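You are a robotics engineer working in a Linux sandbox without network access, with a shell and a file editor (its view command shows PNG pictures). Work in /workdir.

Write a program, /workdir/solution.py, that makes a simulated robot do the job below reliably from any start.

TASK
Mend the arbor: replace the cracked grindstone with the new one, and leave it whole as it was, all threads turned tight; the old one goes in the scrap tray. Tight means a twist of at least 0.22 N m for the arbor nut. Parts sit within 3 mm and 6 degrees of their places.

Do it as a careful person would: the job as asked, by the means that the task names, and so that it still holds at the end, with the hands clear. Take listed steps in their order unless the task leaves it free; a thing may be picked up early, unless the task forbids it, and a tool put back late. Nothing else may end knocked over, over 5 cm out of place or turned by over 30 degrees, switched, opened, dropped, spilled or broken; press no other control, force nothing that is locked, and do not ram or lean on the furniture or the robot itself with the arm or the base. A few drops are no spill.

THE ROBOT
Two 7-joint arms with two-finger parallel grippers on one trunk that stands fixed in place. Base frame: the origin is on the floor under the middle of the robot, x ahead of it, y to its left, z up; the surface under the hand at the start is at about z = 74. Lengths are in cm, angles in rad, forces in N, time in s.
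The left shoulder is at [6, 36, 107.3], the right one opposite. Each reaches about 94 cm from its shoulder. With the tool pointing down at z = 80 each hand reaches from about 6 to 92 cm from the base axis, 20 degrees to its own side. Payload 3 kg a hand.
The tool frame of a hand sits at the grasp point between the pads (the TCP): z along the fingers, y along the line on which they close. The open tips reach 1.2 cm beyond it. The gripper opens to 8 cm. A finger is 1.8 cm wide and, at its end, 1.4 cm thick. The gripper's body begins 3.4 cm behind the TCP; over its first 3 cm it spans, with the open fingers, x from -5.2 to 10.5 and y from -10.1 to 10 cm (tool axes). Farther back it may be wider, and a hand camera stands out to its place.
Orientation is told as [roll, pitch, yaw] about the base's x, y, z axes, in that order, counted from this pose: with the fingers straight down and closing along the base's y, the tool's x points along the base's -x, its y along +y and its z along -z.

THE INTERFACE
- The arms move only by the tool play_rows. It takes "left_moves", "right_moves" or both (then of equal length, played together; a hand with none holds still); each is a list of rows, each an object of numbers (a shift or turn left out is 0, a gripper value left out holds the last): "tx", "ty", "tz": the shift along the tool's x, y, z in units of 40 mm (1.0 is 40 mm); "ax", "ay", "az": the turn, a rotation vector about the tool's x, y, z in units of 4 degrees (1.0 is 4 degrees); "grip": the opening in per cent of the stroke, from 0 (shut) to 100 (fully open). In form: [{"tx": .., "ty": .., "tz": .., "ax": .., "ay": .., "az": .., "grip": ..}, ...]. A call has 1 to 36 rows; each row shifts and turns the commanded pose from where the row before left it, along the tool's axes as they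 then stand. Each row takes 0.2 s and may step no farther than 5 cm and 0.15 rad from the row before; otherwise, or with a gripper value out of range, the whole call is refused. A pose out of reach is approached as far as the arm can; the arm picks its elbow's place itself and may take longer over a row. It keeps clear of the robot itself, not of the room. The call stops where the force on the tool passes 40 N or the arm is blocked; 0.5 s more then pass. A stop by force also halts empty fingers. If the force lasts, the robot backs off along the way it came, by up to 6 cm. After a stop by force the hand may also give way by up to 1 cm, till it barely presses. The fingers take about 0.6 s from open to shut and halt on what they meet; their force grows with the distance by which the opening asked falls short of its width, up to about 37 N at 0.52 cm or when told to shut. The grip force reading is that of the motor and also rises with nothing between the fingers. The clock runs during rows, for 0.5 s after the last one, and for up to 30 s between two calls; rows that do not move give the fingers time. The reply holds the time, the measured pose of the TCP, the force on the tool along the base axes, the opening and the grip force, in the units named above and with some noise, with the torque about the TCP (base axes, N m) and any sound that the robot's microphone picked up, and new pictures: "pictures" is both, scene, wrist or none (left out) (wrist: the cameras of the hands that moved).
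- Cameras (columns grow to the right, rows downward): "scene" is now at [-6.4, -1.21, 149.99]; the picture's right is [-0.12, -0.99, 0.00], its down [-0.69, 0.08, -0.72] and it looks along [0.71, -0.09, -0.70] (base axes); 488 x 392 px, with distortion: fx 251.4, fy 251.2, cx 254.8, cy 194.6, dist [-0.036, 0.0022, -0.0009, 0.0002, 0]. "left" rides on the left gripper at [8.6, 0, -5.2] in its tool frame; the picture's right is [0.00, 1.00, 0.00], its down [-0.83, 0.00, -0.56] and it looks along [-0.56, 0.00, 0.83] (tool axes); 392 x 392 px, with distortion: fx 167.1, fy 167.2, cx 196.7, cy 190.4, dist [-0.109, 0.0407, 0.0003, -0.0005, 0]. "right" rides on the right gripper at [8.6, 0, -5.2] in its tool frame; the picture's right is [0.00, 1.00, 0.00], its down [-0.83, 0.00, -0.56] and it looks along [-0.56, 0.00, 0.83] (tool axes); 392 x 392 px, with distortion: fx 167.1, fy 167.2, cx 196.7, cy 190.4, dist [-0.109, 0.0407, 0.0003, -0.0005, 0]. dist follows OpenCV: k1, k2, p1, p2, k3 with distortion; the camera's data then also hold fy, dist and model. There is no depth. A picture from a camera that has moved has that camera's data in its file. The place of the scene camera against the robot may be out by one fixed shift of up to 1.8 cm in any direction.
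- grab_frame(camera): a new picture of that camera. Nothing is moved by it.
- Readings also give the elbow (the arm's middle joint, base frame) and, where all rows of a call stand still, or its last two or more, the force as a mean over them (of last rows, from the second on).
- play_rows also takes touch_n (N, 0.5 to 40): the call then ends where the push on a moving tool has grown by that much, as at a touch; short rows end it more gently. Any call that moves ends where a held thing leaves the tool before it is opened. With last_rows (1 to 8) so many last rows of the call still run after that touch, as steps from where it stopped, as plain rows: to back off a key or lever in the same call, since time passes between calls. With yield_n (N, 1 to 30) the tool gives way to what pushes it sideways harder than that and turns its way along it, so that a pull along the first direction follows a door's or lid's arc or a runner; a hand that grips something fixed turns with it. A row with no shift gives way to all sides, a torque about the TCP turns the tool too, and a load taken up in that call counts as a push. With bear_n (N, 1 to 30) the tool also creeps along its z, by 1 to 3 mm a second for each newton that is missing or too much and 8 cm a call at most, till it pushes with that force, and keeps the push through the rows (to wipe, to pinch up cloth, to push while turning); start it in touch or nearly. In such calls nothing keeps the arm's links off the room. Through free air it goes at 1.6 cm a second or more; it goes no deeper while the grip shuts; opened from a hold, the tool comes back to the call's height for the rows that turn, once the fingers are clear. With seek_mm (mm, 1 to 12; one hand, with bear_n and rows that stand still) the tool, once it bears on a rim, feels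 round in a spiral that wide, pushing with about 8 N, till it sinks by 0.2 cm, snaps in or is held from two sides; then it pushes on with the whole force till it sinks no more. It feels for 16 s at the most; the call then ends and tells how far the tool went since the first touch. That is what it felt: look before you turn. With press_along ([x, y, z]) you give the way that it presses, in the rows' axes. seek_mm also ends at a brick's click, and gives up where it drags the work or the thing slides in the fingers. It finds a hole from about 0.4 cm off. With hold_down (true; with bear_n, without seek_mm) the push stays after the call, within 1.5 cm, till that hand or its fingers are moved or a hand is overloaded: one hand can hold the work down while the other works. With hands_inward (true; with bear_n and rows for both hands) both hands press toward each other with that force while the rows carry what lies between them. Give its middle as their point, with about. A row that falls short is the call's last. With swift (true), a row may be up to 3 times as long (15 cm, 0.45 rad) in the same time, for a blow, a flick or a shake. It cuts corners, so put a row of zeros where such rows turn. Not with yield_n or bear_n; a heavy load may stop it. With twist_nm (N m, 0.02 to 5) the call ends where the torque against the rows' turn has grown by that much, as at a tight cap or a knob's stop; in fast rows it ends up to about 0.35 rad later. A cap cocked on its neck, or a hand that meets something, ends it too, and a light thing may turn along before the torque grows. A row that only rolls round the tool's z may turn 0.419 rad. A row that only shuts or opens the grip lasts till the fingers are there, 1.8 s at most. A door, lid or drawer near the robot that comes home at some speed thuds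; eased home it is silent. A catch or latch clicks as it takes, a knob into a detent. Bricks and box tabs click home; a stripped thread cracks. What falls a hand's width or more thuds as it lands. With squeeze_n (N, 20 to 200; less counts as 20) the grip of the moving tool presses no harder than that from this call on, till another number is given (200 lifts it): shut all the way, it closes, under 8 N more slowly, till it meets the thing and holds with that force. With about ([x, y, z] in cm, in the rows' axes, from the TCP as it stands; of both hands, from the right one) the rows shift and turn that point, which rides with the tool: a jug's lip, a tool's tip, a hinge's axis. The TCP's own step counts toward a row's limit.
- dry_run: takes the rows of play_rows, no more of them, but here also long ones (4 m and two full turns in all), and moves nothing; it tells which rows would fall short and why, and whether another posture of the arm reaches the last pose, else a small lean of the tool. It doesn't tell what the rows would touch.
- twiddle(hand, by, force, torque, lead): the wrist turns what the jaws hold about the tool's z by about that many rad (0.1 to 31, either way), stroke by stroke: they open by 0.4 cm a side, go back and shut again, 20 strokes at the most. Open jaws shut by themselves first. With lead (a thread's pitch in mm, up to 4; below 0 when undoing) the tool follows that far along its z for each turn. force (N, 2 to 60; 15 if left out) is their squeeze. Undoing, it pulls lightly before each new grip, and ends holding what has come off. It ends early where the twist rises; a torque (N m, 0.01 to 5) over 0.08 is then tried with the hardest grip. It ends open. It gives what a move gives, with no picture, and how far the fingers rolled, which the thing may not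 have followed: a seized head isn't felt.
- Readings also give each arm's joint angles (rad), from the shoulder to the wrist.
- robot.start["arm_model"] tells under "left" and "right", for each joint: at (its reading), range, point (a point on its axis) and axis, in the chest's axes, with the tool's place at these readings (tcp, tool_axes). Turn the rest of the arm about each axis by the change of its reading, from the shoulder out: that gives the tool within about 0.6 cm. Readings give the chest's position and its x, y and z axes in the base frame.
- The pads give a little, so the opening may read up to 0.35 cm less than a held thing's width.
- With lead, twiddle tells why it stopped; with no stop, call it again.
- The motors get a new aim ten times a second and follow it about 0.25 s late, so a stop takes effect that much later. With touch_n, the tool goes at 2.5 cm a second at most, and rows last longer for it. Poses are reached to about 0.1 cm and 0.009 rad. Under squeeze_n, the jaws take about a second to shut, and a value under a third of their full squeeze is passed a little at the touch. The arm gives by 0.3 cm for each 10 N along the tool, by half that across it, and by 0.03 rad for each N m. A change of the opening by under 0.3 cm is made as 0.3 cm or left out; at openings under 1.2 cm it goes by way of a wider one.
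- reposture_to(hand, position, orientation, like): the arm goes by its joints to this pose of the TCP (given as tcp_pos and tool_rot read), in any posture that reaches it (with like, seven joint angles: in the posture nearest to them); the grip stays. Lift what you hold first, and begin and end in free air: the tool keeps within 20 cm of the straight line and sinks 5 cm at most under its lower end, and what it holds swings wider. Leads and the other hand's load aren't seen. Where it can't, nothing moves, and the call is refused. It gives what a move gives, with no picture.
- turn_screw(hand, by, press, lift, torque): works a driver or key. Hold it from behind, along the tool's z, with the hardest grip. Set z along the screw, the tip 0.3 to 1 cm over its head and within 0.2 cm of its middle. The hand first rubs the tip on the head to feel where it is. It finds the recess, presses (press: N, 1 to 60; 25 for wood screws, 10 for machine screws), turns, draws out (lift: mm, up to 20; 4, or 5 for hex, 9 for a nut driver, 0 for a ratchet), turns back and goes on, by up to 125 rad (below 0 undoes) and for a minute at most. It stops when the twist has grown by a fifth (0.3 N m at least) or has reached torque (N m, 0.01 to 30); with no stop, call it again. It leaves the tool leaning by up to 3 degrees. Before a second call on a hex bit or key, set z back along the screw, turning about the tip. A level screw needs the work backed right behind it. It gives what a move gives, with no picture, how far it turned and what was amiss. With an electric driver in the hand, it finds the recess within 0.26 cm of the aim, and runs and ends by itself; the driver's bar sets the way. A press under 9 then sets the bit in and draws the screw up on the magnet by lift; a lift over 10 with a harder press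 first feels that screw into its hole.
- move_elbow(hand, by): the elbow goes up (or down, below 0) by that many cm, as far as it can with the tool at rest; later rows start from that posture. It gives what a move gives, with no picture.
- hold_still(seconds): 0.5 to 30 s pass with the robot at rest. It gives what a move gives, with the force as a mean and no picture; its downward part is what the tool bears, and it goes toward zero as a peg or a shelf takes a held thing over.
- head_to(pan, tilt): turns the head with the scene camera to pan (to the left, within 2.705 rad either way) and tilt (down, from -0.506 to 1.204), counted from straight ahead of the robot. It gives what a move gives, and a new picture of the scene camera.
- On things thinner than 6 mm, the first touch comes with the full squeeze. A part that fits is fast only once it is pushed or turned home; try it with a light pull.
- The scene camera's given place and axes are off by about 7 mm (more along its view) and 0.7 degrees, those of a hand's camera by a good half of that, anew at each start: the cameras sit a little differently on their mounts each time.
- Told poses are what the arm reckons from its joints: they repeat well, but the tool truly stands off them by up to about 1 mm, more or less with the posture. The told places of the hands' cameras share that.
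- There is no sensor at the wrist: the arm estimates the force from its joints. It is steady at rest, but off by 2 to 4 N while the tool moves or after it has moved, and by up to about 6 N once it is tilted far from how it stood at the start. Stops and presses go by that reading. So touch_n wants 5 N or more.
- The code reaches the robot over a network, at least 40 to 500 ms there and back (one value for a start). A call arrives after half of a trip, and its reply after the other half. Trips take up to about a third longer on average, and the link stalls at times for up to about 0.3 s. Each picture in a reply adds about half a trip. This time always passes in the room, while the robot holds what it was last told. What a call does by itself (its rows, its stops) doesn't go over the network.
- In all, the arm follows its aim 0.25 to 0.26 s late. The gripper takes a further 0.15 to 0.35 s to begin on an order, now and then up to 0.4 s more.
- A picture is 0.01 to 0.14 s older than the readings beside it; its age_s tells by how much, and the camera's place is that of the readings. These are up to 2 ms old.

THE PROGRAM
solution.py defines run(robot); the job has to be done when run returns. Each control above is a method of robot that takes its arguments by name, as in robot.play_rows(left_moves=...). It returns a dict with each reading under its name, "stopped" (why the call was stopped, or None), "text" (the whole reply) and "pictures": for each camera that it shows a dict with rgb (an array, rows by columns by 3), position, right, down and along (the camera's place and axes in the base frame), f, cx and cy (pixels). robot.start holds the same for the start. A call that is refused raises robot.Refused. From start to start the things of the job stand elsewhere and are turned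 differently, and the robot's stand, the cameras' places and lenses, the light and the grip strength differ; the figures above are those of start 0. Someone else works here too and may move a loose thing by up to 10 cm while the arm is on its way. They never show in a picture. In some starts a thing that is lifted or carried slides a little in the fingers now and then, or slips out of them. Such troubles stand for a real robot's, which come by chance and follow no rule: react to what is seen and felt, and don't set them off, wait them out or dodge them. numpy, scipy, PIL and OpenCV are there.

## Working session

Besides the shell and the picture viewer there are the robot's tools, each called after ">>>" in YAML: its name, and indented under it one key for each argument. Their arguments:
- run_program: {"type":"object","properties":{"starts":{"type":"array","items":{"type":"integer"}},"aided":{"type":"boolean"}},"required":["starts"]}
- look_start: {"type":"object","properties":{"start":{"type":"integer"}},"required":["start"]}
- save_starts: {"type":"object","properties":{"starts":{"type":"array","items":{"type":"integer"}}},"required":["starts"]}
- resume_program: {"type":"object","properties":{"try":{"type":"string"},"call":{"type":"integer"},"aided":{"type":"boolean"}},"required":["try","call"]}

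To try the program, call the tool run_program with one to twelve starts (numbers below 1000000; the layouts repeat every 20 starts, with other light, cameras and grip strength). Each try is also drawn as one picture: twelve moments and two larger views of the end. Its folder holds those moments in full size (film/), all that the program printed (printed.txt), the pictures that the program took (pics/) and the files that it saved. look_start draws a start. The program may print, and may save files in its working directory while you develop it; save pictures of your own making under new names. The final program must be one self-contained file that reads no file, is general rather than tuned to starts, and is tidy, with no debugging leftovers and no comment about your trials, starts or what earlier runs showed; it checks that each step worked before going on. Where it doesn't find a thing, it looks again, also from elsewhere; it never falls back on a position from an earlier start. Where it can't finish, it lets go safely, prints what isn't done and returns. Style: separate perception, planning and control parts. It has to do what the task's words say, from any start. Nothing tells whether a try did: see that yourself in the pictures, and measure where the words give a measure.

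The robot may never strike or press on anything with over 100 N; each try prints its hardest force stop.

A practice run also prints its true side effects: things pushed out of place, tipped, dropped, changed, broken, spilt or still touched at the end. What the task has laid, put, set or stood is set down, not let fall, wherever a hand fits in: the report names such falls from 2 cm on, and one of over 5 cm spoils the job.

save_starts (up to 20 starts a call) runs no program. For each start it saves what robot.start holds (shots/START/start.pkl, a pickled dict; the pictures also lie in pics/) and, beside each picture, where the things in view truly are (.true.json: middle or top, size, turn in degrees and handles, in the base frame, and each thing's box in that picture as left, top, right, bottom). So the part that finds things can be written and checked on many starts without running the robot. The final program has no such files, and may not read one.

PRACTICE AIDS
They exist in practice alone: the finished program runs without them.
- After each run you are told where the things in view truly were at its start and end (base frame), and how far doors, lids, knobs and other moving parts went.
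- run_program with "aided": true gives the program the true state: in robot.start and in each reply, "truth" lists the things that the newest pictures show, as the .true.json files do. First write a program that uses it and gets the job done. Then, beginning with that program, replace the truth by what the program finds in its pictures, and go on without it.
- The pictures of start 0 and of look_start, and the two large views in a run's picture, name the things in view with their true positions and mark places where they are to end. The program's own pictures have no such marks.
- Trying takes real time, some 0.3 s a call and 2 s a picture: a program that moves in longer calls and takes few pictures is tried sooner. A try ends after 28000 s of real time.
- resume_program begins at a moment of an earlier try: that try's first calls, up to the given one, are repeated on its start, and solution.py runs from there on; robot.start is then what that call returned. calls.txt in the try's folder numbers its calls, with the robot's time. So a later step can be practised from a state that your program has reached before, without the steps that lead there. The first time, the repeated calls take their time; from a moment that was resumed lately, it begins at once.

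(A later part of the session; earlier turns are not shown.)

View /workdir/view/all.png

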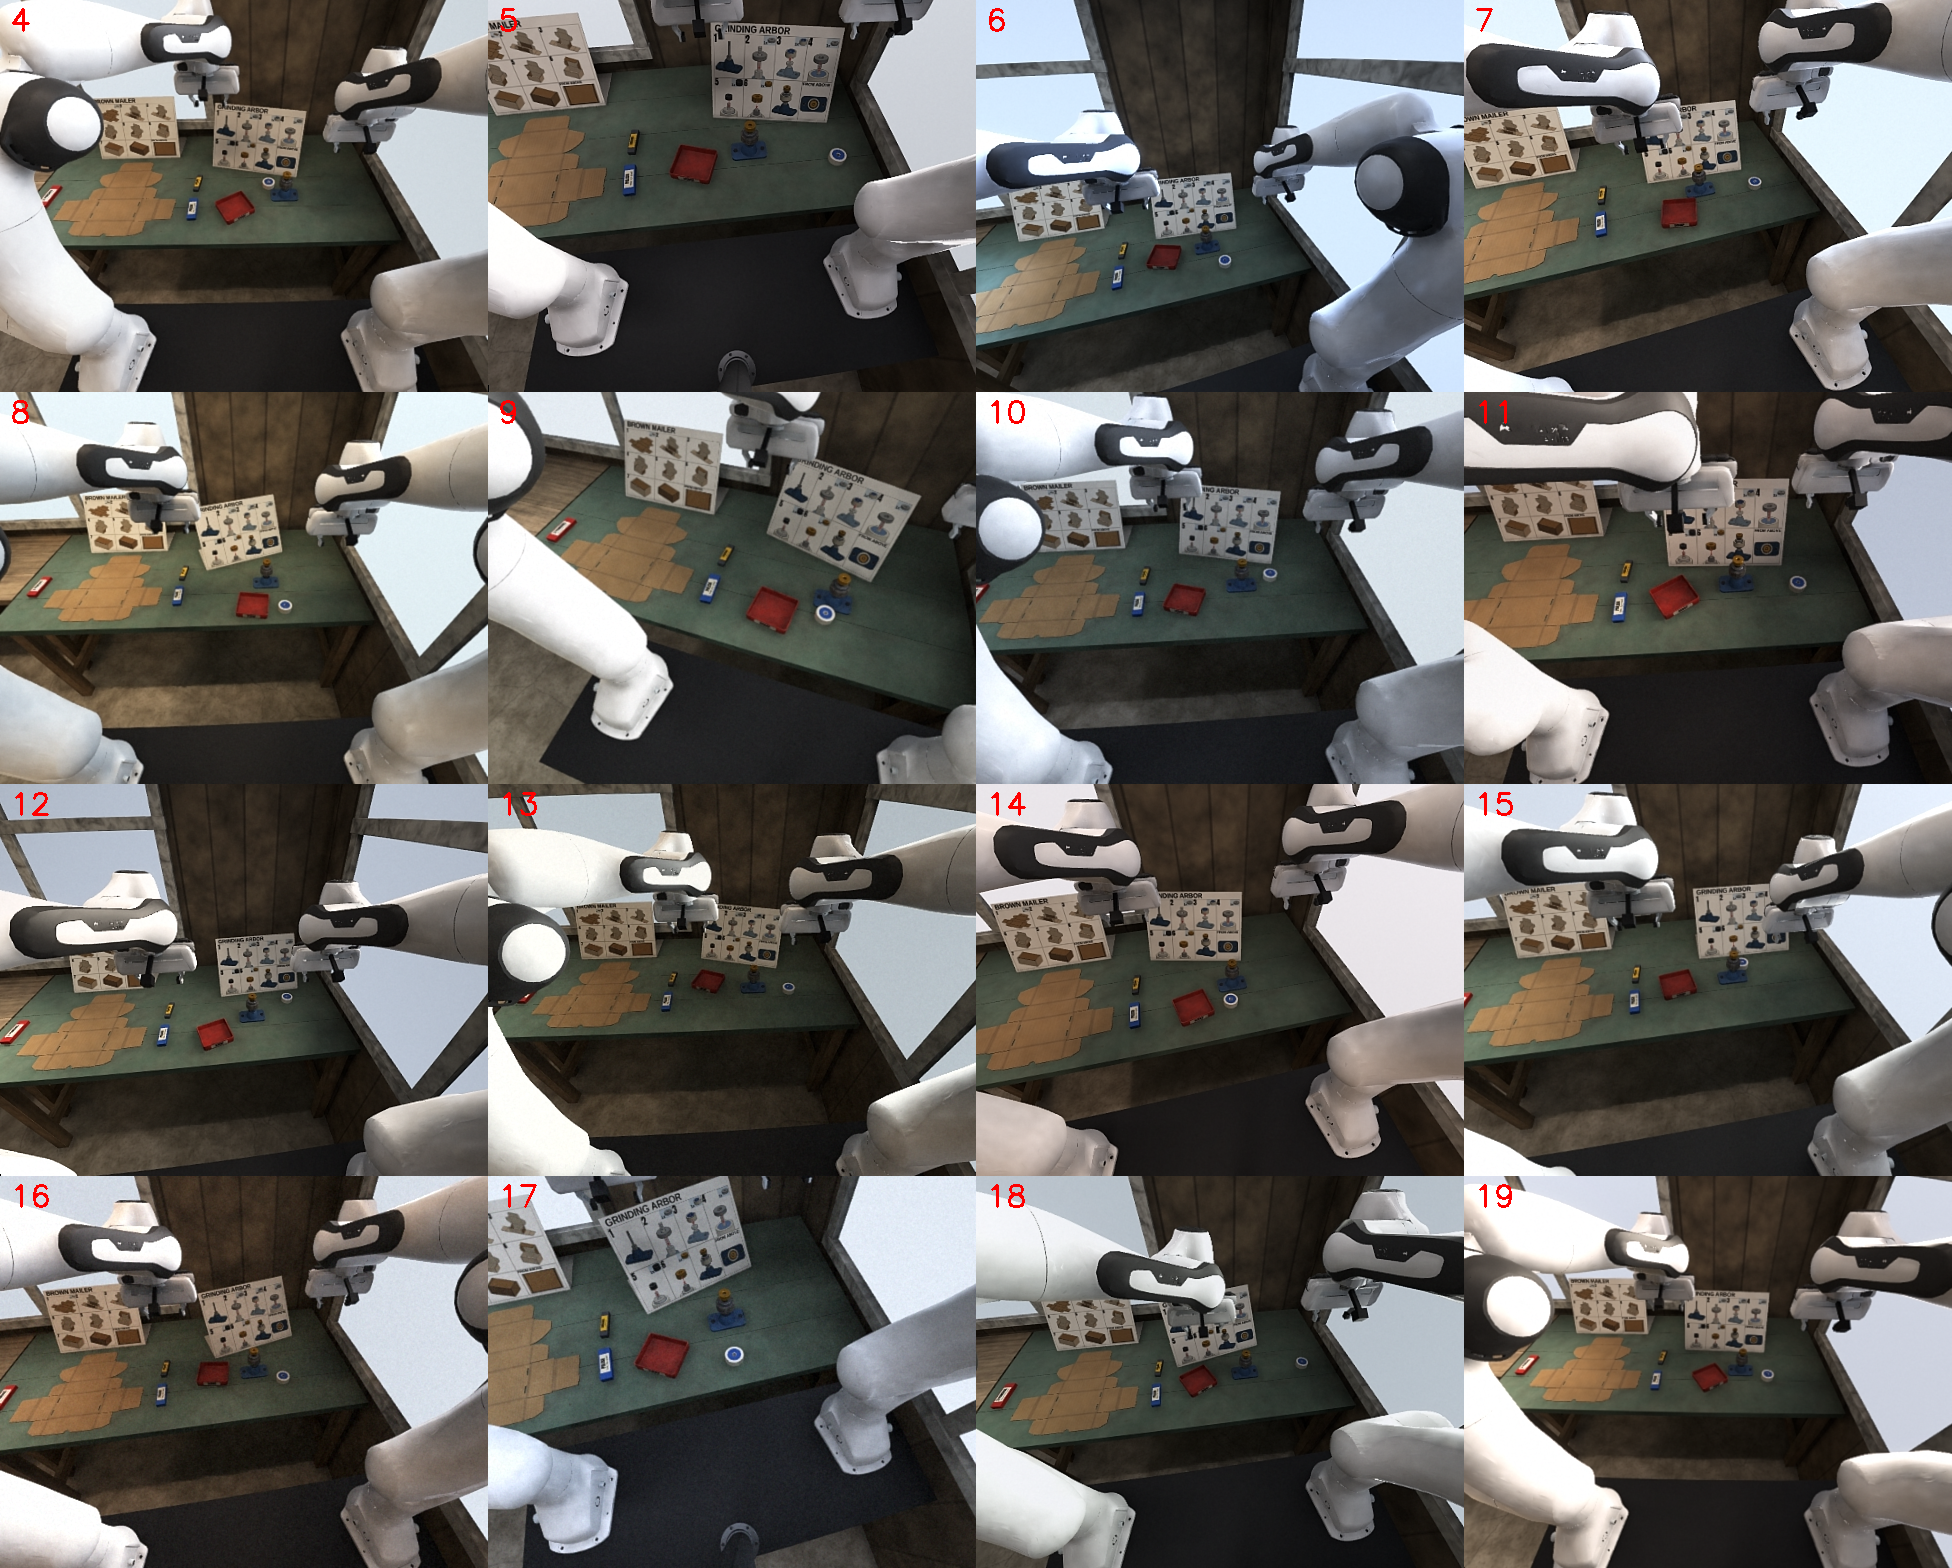

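```bash
cd /workdir; mkdir -p dev; cat > dev/lib0.py <<'EOF'
import numpy as np, cv2, pickle, json
from scipy.spatial.transform import Rotation as Rot
R0=np.diag([-1.,1.,-1.])
def rpy2R(r): return Rot.from_euler('xyz',r).as_matrix()@R0
def R2rpy(R): return Rot.from_matrix(R@R0.T).as_euler('xyz')
class Arm:
    def __init__(s,robot,side):
        s.r=robot; s.side=side; s.last=robot.start
    @property
    def p(s): return np.array(s.last[s.side+'_tcp_pos'],float)
    @property
    def R(s): return rpy2R(s.last[s.side+'_tool_rot'])
    def rows(s,p,R=None,step=3.0,astep=0.12,n=None,p0=None,Rs=None):
        p0=s.p if p0 is None else p0; Ra=s.R if Rs is None else Rs
        R=Ra if R is None else R
        d=np.array(p,float)-p0; w=Rot.from_matrix(Ra.T@R).as_rotvec()
        if n is None: n=int(max(1,np.ceil(np.linalg.norm(d)/step),np.ceil(np.linalg.norm(w)/astep)))
        out=[]
        for i in range(n):
            Ri=Ra@Rot.from_rotvec(w*i/n).as_matrix()
            t=Ri.T@d/n/4.0; a=np.degrees(w/n)/4
            out.append(dict(tx=t[0],ty=t[1],tz=t[2],ax=a[0],ay=a[1],az=a[2]))
        return [{k:float(v) for k,v in r.items()} for r in out]
    def play(s,rows,**k):
        s.last=s.r.play_rows(**{s.side+'_moves':rows},**k); return s.last
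    def go(s,p,R=None,step=3.0,astep=0.12,grip=None,**k):
        rows=s.rows(p,R,step,astep)
        if grip is not None: rows[0]['grip']=grip
        while len(rows)>36:
            s.play(rows[:36],**k); rows=rows[36:]
        s.play(rows,**k)
        s.show('go %s'%np.round(p,2))
        return s.last
    def grip(s,g,**k):
        s.play([{'grip':g}],**k); s.show('grip %s'%g); return s.last
    def show(s,tag):
        l=s.last; sd=s.side
        print('%.1f'%l['t'],tag,'->',l[sd+'_tcp_pos'],l[sd+'_tool_rot'],'F',l[sd+'_force'],'M',l[sd+'_moment'],'gap',l[sd+'_finger_gap'],l[sd+'_grasp_force'],'stop',l['stopped'],'j7',l[sd+'_joint angles'][6], extra(l))
    def snap(s,name=None):
        r=s.r.grab_frame(camera=s.side); return r
def extra(l):
    known=('t:','left_','right_','chest','head pan')
    return [x for x in l['text'].split('\n') if not x.startswith(known)]
def truth(l,name):
    for t in l['truth']:
        if t['name']==name: return t
EOF
cat > dev/e1.py <<'EOF'
def run(robot):
    print(robot.start.keys()); print(robot.start['truth'])
    A=Arm(robot,'right'); L=Arm(robot,'left')
    L.go([45,35,112])
    c=np.array([71.5,-11,0])
    A.go(c+[-3,0,103],rpy2R([0,0,0])); r=A.snap(); print(r.keys()); print(r['text'])
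    A.go(c+[0,0,93]); A.snap()
    A.go(c+[0,0,89]); A.snap()
    A.go(c+[-6,0,91]); A.snap()
    A.go(c+[-8,0,86]); A.snap()
    A.go(c+[-8,0,81]); A.snap()
    A.go(c+[-10,0,90],rpy2R([0,-0.4,0])); A.snap()
    A.go(c+[-2,0,98],rpy2R([0,-0.5,0])); A.snap()
    A.go(c+[4,-3,96],rpy2R([0,-0.5,0])); A.snap()
    A.go(c+[4,10,96],rpy2R([0,-0.5,0])); A.snap()
    A.go([57,-19.3,95],rpy2R([0,0,0])); A.snap()
    A.go([57,-19.3,82],rpy2R([0,0,0])); A.snap()
    A.go([57,-19.3,78.5],rpy2R([0,0,0])); A.snap()
    A.go([57,-19.3,100],rpy2R([0,0,0]))
    robot.head_to(pan=-0.2,tilt=0.8)
EOF
cat dev/lib0.py dev/e1.py > solution.py
```

```text
(no output)
```

>>> run_program:
  starts: [0]
  aided: true

```text
start 0: the program ran to its end; ended at 25 s after 29 calls; force stops 0; side effects: none; picture: runs/002_start0/film.png
truly, at the start (base frame, cm): new grindstone middle [57.0, -19.3, 75.2], turned 134.0 degrees; steel flange middle [71.5, -11.0, 83.8], turned -90.0 degrees; spacer sleeve middle [71.5, -11.0, 85.0], turned -90.0 degrees; arbor nut middle [71.5, -11.0, 86.4], turned -90.0 degrees; cracked grindstone middle [71.5, -11.0, 82.1], turned -90.0 degrees; arbor tray top [73.0, 12.2, 74.4], turned -118.0 degrees; polish bar middle [64.0, 28.5, 74.8], turned 3.0 degrees; scrap tray middle [73.0, 12.2, 75.5], turned -118.0 degrees; dressing stick middle [79.5, 28.5, 74.8], turned -4.0 degrees; brown mailer right inner wall middle [64.8, 40.6, 74.1], turned to 0.0 degrees (shut 90.0, open 0.0); brown mailer right wall top middle [64.8, 44.5, 74.1], turned to 0.0 degrees (shut 90.0, open 0.0)
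truly, at the end (base frame, cm): new grindstone middle [57.0, -19.3, 75.2], turned 134.0 degrees; steel flange middle [71.5, -11.0, 83.8], turned -90.0 degrees; spacer sleeve middle [71.5, -11.0, 85.0], turned -90.0 degrees; arbor nut middle [71.5, -11.0, 86.4], turned -90.0 degrees; cracked grindstone middle [71.5, -11.0, 82.1], turned -90.0 degrees; arbor tray top [73.0, 12.2, 74.4], turned -118.0 degrees; leaflet middle [90.3, -21.8, 87.3], turned -93.0 degrees; brown mailer right front ear middle [55.3, 49.9, 74.1], turned to -0.0 degrees (shut 90.0, open 0.0); polish bar middle [64.0, 28.5, 74.8], turned 3.0 degrees; brown mailer right inner wall middle [64.8, 40.6, 74.1], turned to 0.0 degrees (shut 90.0, open 0.0); scrap tray middle [73.0, 12.2, 75.5], turned -118.0 degrees; brown mailer right wall top middle [64.8, 44.5, 74.1], turned to 0.0 degrees (shut 90.0, open 0.0); brown mailer right outer wall middle [64.8, 48.5, 74.1], turned to -0.0 degrees (shut 90.0, open 0.0)
truly, parts that move: brown mailer right inner wall turns from 90 (shut) to 0 (open) degrees: 0 at the start, 0 to 0 on the way, 0 at the end; brown mailer right wall top turns from 90 (shut) to 0 (open) degrees: 0 at the start, 0 to 0 on the way, 0 at the end; brown mailer right front ear turns from 90 (shut) to 0 (open) degrees: -0 at the start, -0 to -0 on the way, -0 at the end; brown mailer right outer wall turns from 90 (shut) to 0 (open) degrees: -0 at the start, -0 to -0 on the way, -0 at the end
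02, -0.02, 0.06] gap 8.0 0.1 stop None j7 0.447 ["right joints allow a turn about the tool's z of: [2.094, -4.538]"]
8.8 go [ 65.5 -11.   91. ] -> [65.49, -11.12, 90.98] [0.0, 0.0, -0.003] F [0.2, 0.4, -0.3] M [0.0, -0.07, 0.06] gap 8.0 0.1 stop None j7 0.478 ["right joints allow a turn about the tool's z of: [1.745, -4.538]"]
9.8 go [ 63.5 -11.   86. ] -> [63.53, -10.88, 86.03] [0.0, 0.0, -0.003] F [-1.3, -2.4, -1.2] M [0.27, -0.17, -0.04] gap 8.0 0.1 stop None j7 0.508 ["right joints allow a turn about the tool's z of: [2.269, -4.712]"]
10.9 go [ 63.5 -11.   81. ] -> [63.56, -11.01, 80.94] [0.0, 0.002, -0.003] F [-3.5, 0.7, -0.6] M [-0.11, -0.49, 0.05] gap 8.0 0.0 stop None j7 0.518 ["right joints allow a turn about the tool's z of: [2.269, -4.712]"]
12.5 go [ 61.5 -11.   90. ] -> [61.43, -11.0, 90.07] [-0.002, -0.407, 0.002] F [-2.5, -0.7, -2.0] M [-0.01, -0.5, 0.18] gap 8.0 0.0 stop None j7 0.911 ["right joints allow a turn about the tool's z of: [2.269, -4.887]"]
13.9 go [ 69.5 -11.   98. ] -> [69.56, -11.08, 97.89] [0.0, -0.489, 0.003] F [-1.7, -0.6, -3.8] M [-0.09, -0.42, 0.0] gap 8.0 0.0 stop None j7 0.744 ["right joints allow a turn about the tool's z of: [2.269, -4.712]"]
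15.2 go [ 75.5 -14.   96. ] -> [75.46, -13.97, 96.11] [0.004, -0.506, -0.003] F [-4.1, 0.8, -3.3] M [-0.22, -0.6, 0.01] gap 8.0 0.1 stop None j7 0.635 ["right joints allow a turn about the tool's z of: [2.269, -4.712]"]
16.8 go [75.5 -1.  96. ] -> [75.56, -1.02, 95.98] [0.0, -0.498, -0.005] F [-1.7, -1.6, -2.3] M [0.18, -0.42, 0.14] gap 8.0 0.1 stop None j7 0.801 ["right joints allow a turn about the tool's z of: [1.92, -4.712]"]
19.3 go [ 57.  -19.3  95. ] -> [57.09, -19.39, 94.88] [0.0, -0.005, 0.002] F [1.2, 0.1, 0.2] M [0.0, 0.18, -0.04] gap 8.0 0.1 stop None j7 0.326 ["right joints allow a turn about the tool's z of: [1.745, -4.014]"]
20.9 go [ 57.  -19.3  82. ] -> [56.92, -19.24, 82.0] [-0.004, 0.0, 0.002] F [-2.0, -1.6, -0.6] M [0.18, -0.35, 0.16] gap 8.0 0.0 stop None j7 0.361 ["right joints allow a turn about the tool's z of: [2.443, -4.712]"]
21.9 go [ 57.  -19.3  78.5] -> [57.0, -19.34, 78.54] [0.002, 0.002, 0.002] F [-1.6, -1.1, 1.2] M [0.11, -0.19, 0.02] gap 8.0 0.0 stop None j7 0.36 ["right joints allow a turn about the tool's z of: [2.443, -4.712]"]
24.2 go [ 57.  -19.3 100. ] -> [57.04, -19.35, 99.95] [0.002, 0.003, 0.002] F [-0.4, -0.1, -1.4] M [0.0, -0.09, -0.07] gap 8.0 0.1 stop None j7 0.316 ["right joints allow a turn about the tool's z of: [1.745, -3.84]"]
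```

```bash
cd /workdir; ls runs/002_start0 runs/002_start0/pics; head -c 5000 runs/002_start0/printed.txt | cut -c1-600; cat runs/002_start0/calls.txt | head -8 | cut -c1-300
cat > dev/mont.py <<'EOF'
import sys,cv2,numpy as np,glob
def mont(files,out,cols=4,scale=1.25,crop=None):
    ims=[]
    for f in files:
        im=cv2.imread(f) if isinstance(f,str) else f
        if crop: im=im[crop[1]:crop[3],crop[0]:crop[2]]
        im=cv2.resize(im,None,fx=scale,fy=scale,interpolation=cv2.INTER_CUBIC)
        if isinstance(f,str): cv2.putText(im,f.split('/')[-1][:-4],(5,18),0,0.6,(0,0,255),2)
        ims.append(im)
    h=max(i.shape[0] for i in ims); w=max(i.shape[1] for i in ims)
    ims=[cv2.copyMakeBorder(i,0,h-i.shape[0],0,w-i.shape[1],0) for i in ims]
    while len(ims)%cols: ims.append(np.zeros_like(ims[0]))
    cv2.imwrite(out,np.vstack([np.hstack(ims[k:k+cols]) for k in range(0,len(ims),cols)]))
if __name__=='__main__':
    mont(sys.argv[4:],sys.argv[1],int(sys.argv[2]),float(sys.argv[3]))
EOF
python3 dev/mont.py view/m.png 4 1.25 $(ls runs/002_start0/pics/*right.png | tail -n +2 | head -12)
```

```text
runs/002_start0:
calls.txt
film
film.png
pics
printed.txt
solution.py

runs/002_start0/pics:
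000_left.json
000_left.png
000_right.json
000_right.png
000_scene.json
000_scene.png
003_right.json
003_right.png
006_right.json
006_right.png
008_right.json
008_right.png
010_right.json
010_right.png
012_right.json
012_right.png
014_right.json
014_right.png
017_right.json
017_right.png
019_right.json
019_right.png
021_right.json
021_right.png
023_right.json
023_right.png
026_right.json
026_right.png
028_right.json
028_right.png
030_right.json
030_right.png
032_scene.json
032_scene.png
dict_keys(['stopped', 'text', 't', 'left_tcp_pos', 'left_tool_rot', 'left_force', 'left_moment', 'left_finger_gap', 'left_grasp_force', 'left_joint angles', 'left_elbow', 'right_tcp_pos', 'right_tool_rot', 'right_force', 'right_moment', 'right_finger_gap', 'right_grasp_force', 'right_joint angles', 'right_elbow', 'chest position', 'chest axes', 'head pan, tilt', 'truth', 'pictures', 'arm_model'])
[{'name': 'new grindstone', 'centre': [57.0, -19.3, 75.2], 'size': [5.6, 5.6, 2.5], 'yaw': 134.0, 'tilt': 0, 'foot_top_z': [74.0, 76.5]}, {'name': 'steel flange', 'centre': [71.5, -11.0, 83.8], 'size': [3.8, 3.8, 0.9], 'yaw': -90.0, 'tilt': 0, 'foot_top_z': [83.4, 84.3]}, {'name': 'spacer sleeve', 'centre': [71.5, -11.0, 85.0], 'size': [2.2, 2.2, 1.4], 'yaw': -90.0, 'tilt': 0, 'foot_top_z': [84.3, 85.7]}, {'name': 'arbor nut', 'centre': [71.5, -11.0, 86.4], 'size': [3.4, 3.4, 1.5], 'yaw': -90.0, 'tilt': 0, 'foot_top_z': [85.7, 87.2]}, {'name': 'cracked grindstone', 'centre': [71.5, -11.0, 82.1
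2.3 go [ 45  35 112] -> [44.96, 35.01, 112.02] [-0.004, 0.0, 0.0] F [-1.1, -0.3, 1.3] M [0.03, -0.05, 0.03] gap 8.0 0.1 stop None j7 0.058 ["left joints allow a turn about the tool's z of: [4.712, -2.967]"]
4.9 go [ 68.5 -11.  103. ] -> [68.55, -10.94, 103.04] [-0.002, 0.004, -0.004] F [-0.8, -1.9, -2.0] M [0.05, -0.29, 0.0] gap 8.0 0.1 stop None j7 0.443 ["right joints allow a turn about the tool's z of: [1.745, -4.538]"]
dict_keys(['stopped', 'text', 'taken', 'truth', 'pictures'])
taken
6.3 go [ 71.5 -11.   93. ] -> [71.49, -10.97, 92.98] [0.0, 0.002, -0.004] F [-2.2, 0.0, 0.4] M [-0.12, -0.25, 0.12] gap 8.0 0.0 stop None j7 0.442 ["right joints allow a turn about the tool's z of: [1.745, -4.363]"]
7.5 go [ 71.5 -11.   89. ] -> [71.51, -11.02, 88.95] [0.0, 0.002, -0.004] F [-0.3, -0.6, -2.7] M [0.02, -0.02, 0.06] gap 8.0 0.1 stop None j7 0.447 ["right joints allow a turn about the tool's z of: [2.094, -4.538]"]
8.8 go [ 65.5 -11.   91. ] -> [65.49, -11.12, 90.98] [0.0, 0.0, -0.003] F [0.2, 0.4, -0.3] M [0.0, -0.07, 0.06] gap 8.0 0.1 stop None j7 0.478 ["right joints allow a turn about the tool's z of: [1.745, -4.538]"]
9.8 go [ 63.5 -11.   86. ] -> [63.53, -10.88, 86.03] [0.0, 0.0, -0.003] F [-1.3, -2.4, -1.2] M [0.27, -0.17, -0.04] gap 8.0 0.1 stop None j7 0.508 ["right joints allow a turn about the tool's z of: [2.269, -4.712]"]
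10.9 go [ 63.5 -11.   81. ] -> [63.56, -11.01, 80.94] [0.0, 0.002, -0.003] F [-3.5, 0.7, -0.6] M [-0.11, -0.49, 0.05] gap 8.0 0.0 stop None j7 0.518 ["right joints allow a turn about the tool's z of: [2.269, -4.712]"]
12.5 go [ 61.5 -11.   90. ] -> [61.43, -11.0, 90.07] [-0.002, -0.407, 0.002] F [-2.5, -0.7, -2.0] M [-0.01, -0.5, 0.18] gap 8.0 0.0 stop None j7 0.911 ["right joints allow a turn about the tool's z of: [2.269, -4.887]"]
13.9 go [ 69.5 -11.   98. ] -> [69.56, -11.08, 97.89] [0.0, -0.489, 0.003] F [-1.7, -0.6, -3.8] M [-0.09, -0.42, 0.0] gap 8.0 0.0 stop None j7 0.744 ["right joints allow a turn about the tool's z of: [2.269, -4.712]"]
15.2 go [ 75.5 -14.   96. ] -> [75.46, -13.97, 96.11] [0.004, -0.506, -0.003] F [-4.1, 0.8, -3.3] M [-0.22, -0.6, 0.01] gap 8.0 0.1 stop None j7 0.635 ["right joints allow a turn about the tool's z of: [2.269, -4.712]"]
16.8 go [75.5 -1.  96. ] -> [75.56, -1.02, 95.98] [0.0, -0.498, -0.005] F [-1.7, -1.6, -2.3] M [0.18, -0.42, 0.14] gap 8.0 0.1 stop None j7 0.801 ["right joints allow a turn about the tool's z of: [1.92, -4.712]"]
19.3 go [ 57.  -19.3  95. ] -> [57.09, -19.39, 94.88] [0.0, -0.005, 0.002] F [1.2, 0.1, 0.2] M [0.0, 0.18, -0.04] gap 8.0 0.1 stop None j7 0.326 ["right joints allow a turn about the tool's z of: [1.745, -4.014]"]
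20.9 go [ 57.  -19.3  82. ] -> [56.92, -19.24, 82.0] [-0.004, 0.0, 0.002] F [-2.0, -1.6, -0.6] M [0.18, -0.35, 0.16] gap 8.0 0.0 stop None j7 0.361 ["right joints allow a turn about the tool's z of: [2.443, -4.712]"]
21.9 go [ 57.  -19.3  78.5] -> [57.0, -19.34, 78.54] [0.002, 0.002, 0.002] F [-1.6, -1.1, 1.2] M [0.11, -0.19, 0.02] gap 8.0 0.0 stop None j7 0.36 ["righ
1 2.3 s play_rows
2 4.9 s play_rows
3 5.0 s grab_frame
4 6.3 s play_rows
5 6.4 s grab_frame
6 7.5 s play_rows
7 7.6 s grab_frame
8 8.8 s play_rows
```

View /workdir/view/m.png

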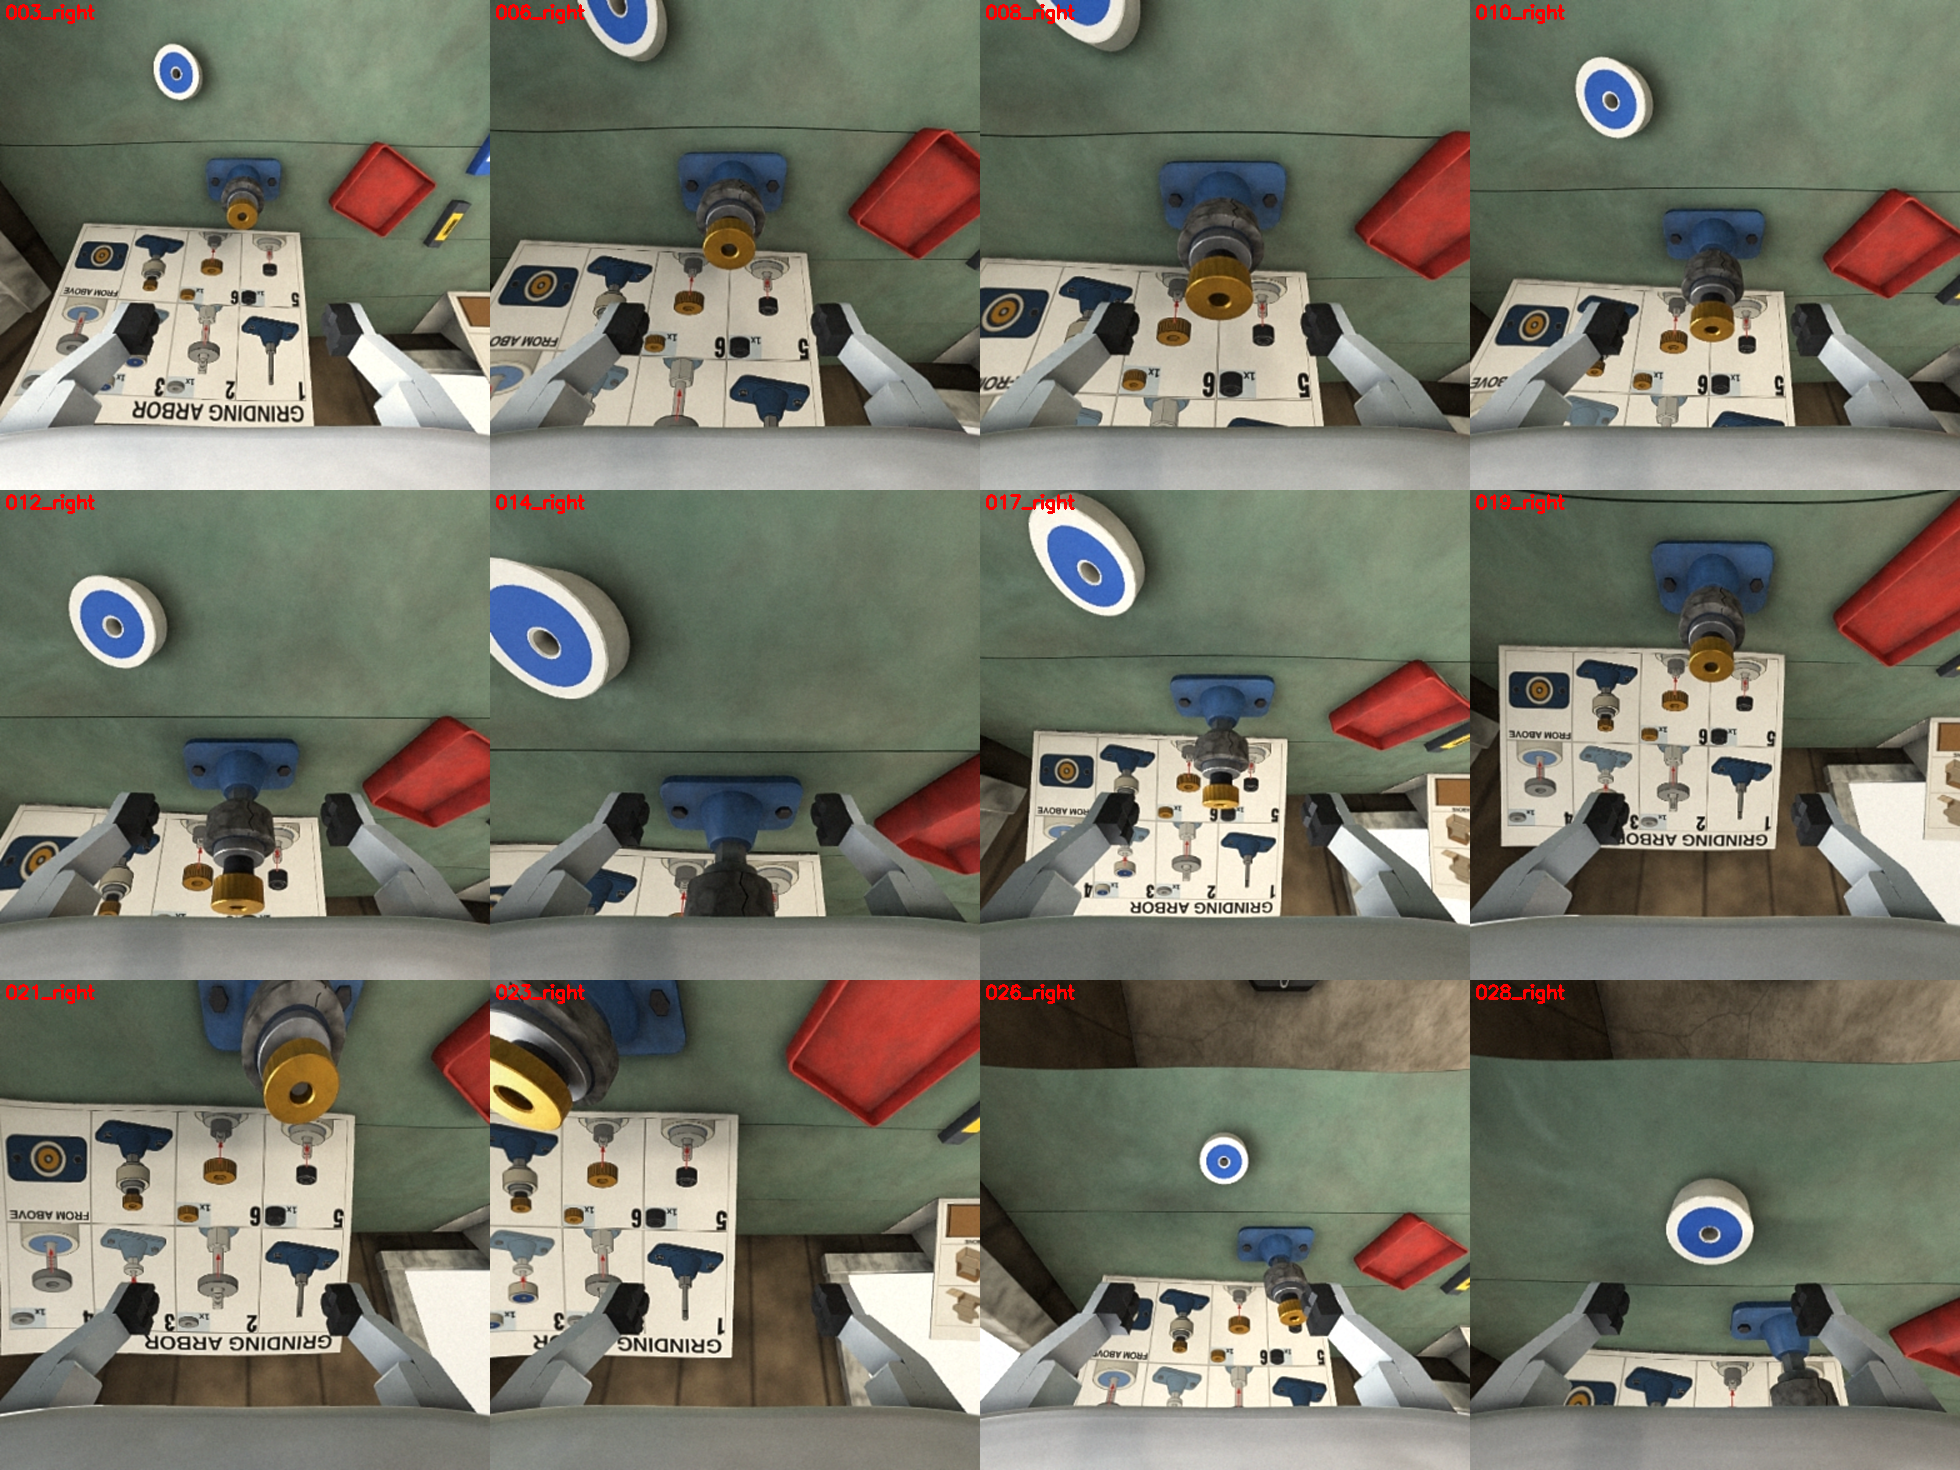

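```bash
cd /workdir; python3 -c "
import cv2,numpy as np
P='runs/002_start0/pics/'
a=cv2.imread(P+'021_right.png')[90:310,0:300][::-1,::-1]
a=cv2.resize(a,None,fx=4,fy=4,interpolation=cv2.INTER_CUBIC)
b=cv2.imread(P+'012_right.png')[190:350,130:250][::-1,::-1]
b=cv2.resize(b,None,fx=5.5,fy=5.5,interpolation=cv2.INTER_CUBIC)
cv2.imwrite('view/m.png',np.hstack([a,b]))
"
```

```text
(no output)
```

View /workdir/view/m.png

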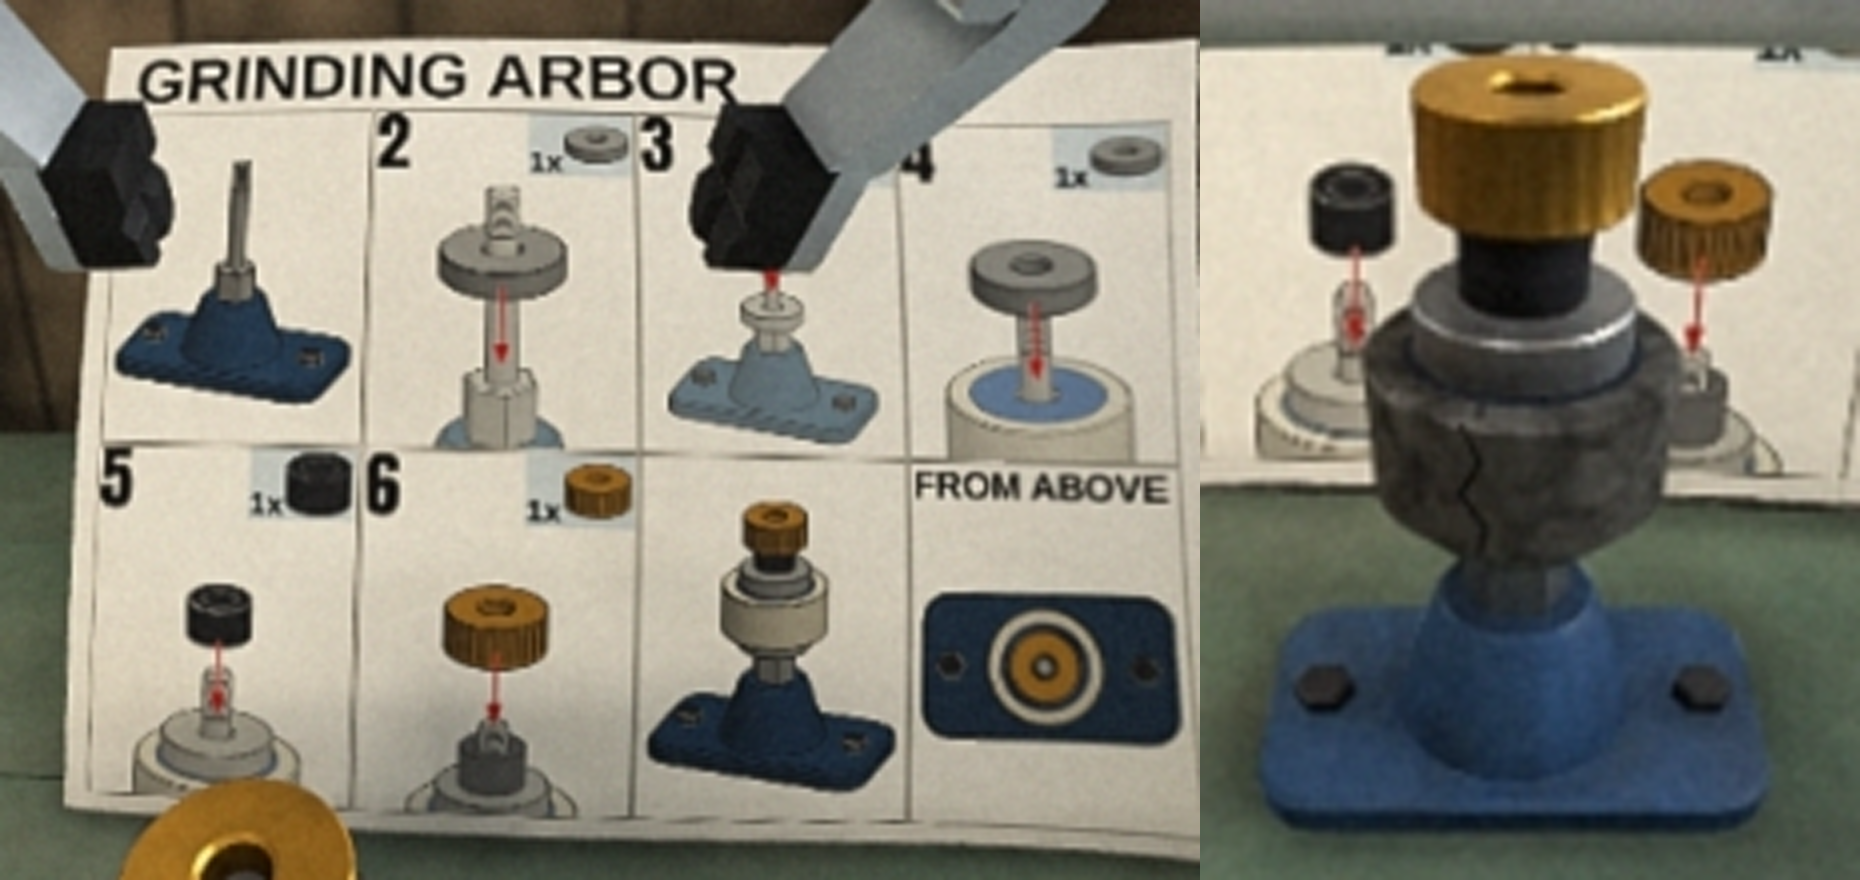

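```bash
cd /workdir; cat > dev/e2.py <<'EOF'
def tr(l,names=('arbor nut','spacer sleeve','steel flange','cracked grindstone','new grindstone')):
    for t in l['truth']:
        if t['name'] in names: print('      ',t['name'],t['centre'],t['yaw'],t['tilt'],t['foot_top_z'])
def run(robot):
    A=Arm(robot,'right'); L=Arm(robot,'left')
    L.go([45,35,112])
    c=np.array([71.5,-11,0]); D=rpy2R([0,0,0])
    A.go(c+[0,0,95],D,grip=70)
    A.go(c+[0,0,86.7],D,step=1.5); A.go(c+[0,0,86.7],D); tr(A.snap())
    A.grip(0,squeeze_n=30); tr(A.snap())
    for k in range(3):
        A.play([{'az':-2.0}]*4,twist_nm=1.5); A.show('turn'); tr(A.snap())
    A.grip(60)
    A.go(c+[0,0,86.7],D)
    for k in range(6):
        A.last=robot.twiddle(hand='right',by=-6.28,force=20,lead=-1.5); A.show('twiddle'); tr(A.snap())
        if 'off' in A.last['text']: break
EOF
cat dev/lib0.py dev/e2.py > solution.py
```

```text
(no output)
```

>>> run_program:
  starts: [0]
  aided: true

```text
start 0: the program ran to its end; ended at 202 s after 27 calls; force stops 0; side effects: arbor nut is still touched; picture: runs/003_start0/film.png
truly, at the start (base frame, cm): new grindstone middle [57.0, -19.3, 75.2], turned 134.0 degrees; steel flange middle [71.5, -11.0, 83.8], turned -90.0 degrees; spacer sleeve middle [71.5, -11.0, 85.0], turned -90.0 degrees; arbor nut middle [71.5, -11.0, 86.4], turned -90.0 degrees; cracked grindstone middle [71.5, -11.0, 82.1], turned -90.0 degrees; arbor tray top [73.0, 12.2, 74.4], turned -118.0 degrees; polish bar middle [64.0, 28.5, 74.8], turned 3.0 degrees; scrap tray middle [73.0, 12.2, 75.5], turned -118.0 degrees; dressing stick middle [79.5, 28.5, 74.8], turned -4.0 degrees; brown mailer right inner wall middle [64.8, 40.6, 74.1], turned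 to 0.0 degrees (shut 90.0, open 0.0); brown mailer right wall top middle [64.8, 44.5, 74.1], turned to 0.0 degrees (shut 90.0, open 0.0)
truly, at the end (base frame, cm): new grindstone middle [57.0, -19.3, 75.2], turned 134.0 degrees; steel flange middle [71.5, -11.0, 83.8], turned -90.0 degrees; spacer sleeve middle [71.5, -11.0, 85.0], turned -90.0 degrees; arbor nut middle [71.5, -11.0, 87.7], turned -123.0 degrees; cracked grindstone middle [71.5, -11.0, 82.1], turned -90.0 degrees; arbor tray top [73.0, 12.2, 74.4], turned -118.0 degrees; leaflet middle [90.3, -21.8, 87.3], turned -93.0 degrees; scrap tray middle [73.0, 12.2, 75.5], turned -118.0 degrees; brown mailer right front ear middle [55.3, 49.9, 74.1], turned to -0.0 degrees (shut 90.0, open 0.0); polish bar middle [64.0, 28.5, 74.8], turned 3.0 degrees; dressing stick middle [79.5, 28.5, 74.8], turned -4.0 degrees; brown mailer right inner wall middle [64.8, 40.6, 74.1], turned to 0.0 degrees (shut 90.0, open 0.0); brown mailer right wall top middle [64.8, 44.5, 74.1], turned to 0.0 degrees (shut 90.0, open 0.0); brown mailer right outer wall middle [64.8, 48.5, 74.1], turned to -0.0 degrees (shut 90.0, open 0.0)
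truly, parts that move: brown mailer right inner wall turns from 90 (shut) to 0 (open) degrees: 0 at the start, 0 to 0 on the way, 0 at the end; brown mailer right wall top turns from 90 (shut) to 0 (open) degrees: 0 at the start, 0 to 0 on the way, 0 at the end; brown mailer right front ear turns from 90 (shut) to 0 (open) degrees: -0 at the start, -0 to -0 on the way, -0 at the end; brown mailer right outer wall turns from 90 (shut) to 0 (open) degrees: -0 at the start, -0 to -0 on the way, -0 at the end
04, -0.001, -3.136] F [-0.9, -1.7, -2.3] M [0.23, -0.14, -0.02] gap 5.15 0.1 stop None j7 -2.494 ['fingers rolled: -6.283', 'strokes: 3']
       new grindstone [57.0, -19.3, 75.2] 134.0 0 [74.0, 76.5]
       steel flange [71.5, -11.0, 83.8] -90.0 0 [83.4, 84.3]
       spacer sleeve [71.5, -11.0, 85.0] -90.0 0 [84.3, 85.7]
       arbor nut [71.5, -11.0, 86.8] 7.0 0 [86.0, 87.5]
       cracked grindstone [71.5, -11.0, 82.1] -90.0 0 [80.9, 83.4]
112.9 twiddle -> [71.46, -11.12, 87.15] [0.0, 0.007, -3.138] F [-2.1, -1.3, -2.0] M [0.17, -0.28, -0.09] gap 5.15 0.1 stop None j7 -2.499 ['fingers rolled: -6.283', 'strokes: 3']
       new grindstone [57.0, -19.3, 75.2] 134.0 0 [74.0, 76.5]
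       steel flange [71.5, -11.0, 83.8] -90.0 0 [83.4, 84.3]
       spacer sleeve [71.5, -11.0, 85.0] -90.0 0 [84.3, 85.7]
       arbor nut [71.5, -11.0, 86.9] 7.0 0 [86.2, 87.7]
       cracked grindstone [71.5, -11.0, 82.1] -90.0 0 [80.9, 83.4]
147.8 twiddle -> [71.48, -11.09, 87.31] [-0.007, 0.009, -3.136] F [-1.1, 0.0, 0.3] M [0.05, -0.22, 0.01] gap 5.15 0.1 stop None j7 -2.51 ['fingers rolled: -6.283', 'strokes: 3']
       new grindstone [57.0, -19.3, 75.2] 134.0 0 [74.0, 76.5]
       steel flange [71.5, -11.0, 83.8] -90.0 0 [83.4, 84.3]
       spacer sleeve [71.5, -11.0, 85.0] -90.0 0 [84.3, 85.7]
       arbor nut [71.5, -11.0, 87.1] 7.0 0 [86.3, 87.8]
       cracked grindstone [71.5, -11.0, 82.1] -90.0 0 [80.9, 83.4]
183.4 twiddle -> [71.46, -11.12, 87.47] [-0.01, 0.007, -3.14] F [-1.7, -1.0, -1.9] M [0.06, -0.24, 0.16] gap 5.15 0.0 stop None j7 -2.51 ['fingers rolled: -6.283', 'strokes: 3']
       new grindstone [57.0, -19.3, 75.2] 134.0 0 [74.0, 76.5]
       steel flange [71.5, -11.0, 83.8] -90.0 0 [83.4, 84.3]
       spacer sleeve [71.5, -11.0, 85.0] -90.0 0 [84.3, 85.7]
       arbor nut [71.5, -11.0, 87.2] 7.0 0 [86.5, 88.0]
       cracked grindstone [71.5, -11.0, 82.1] -90.0 0 [80.9, 83.4]
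202.4 twiddle -> [71.46, -11.04, 88.01] [-0.003, 0.014, -2.265] F [-0.9, 1.1, -3.5] M [-0.14, -0.13, -0.1] gap 3.36 18.3 stop it has come off its thread and is still held j7 -3.323 ['fingers rolled: -4.014', 'strokes: 2', 'stopped: it has come off its thread and is still held']
       new grindstone [57.0, -19.3, 75.2] 134.0 0 [74.0, 76.5]
       steel flange [71.5, -11.0, 83.8] -90.0 0 [83.4, 84.3]
       spacer sleeve [71.5, -11.0, 85.0] -90.0 0 [84.3, 85.7]
       arbor nut [71.5, -11.0, 87.7] -123.0 1 [87.0, 88.5]
       cracked grindstone [71.5, -11.0, 82.1] -90.0 0 [80.9, 83.4]
```

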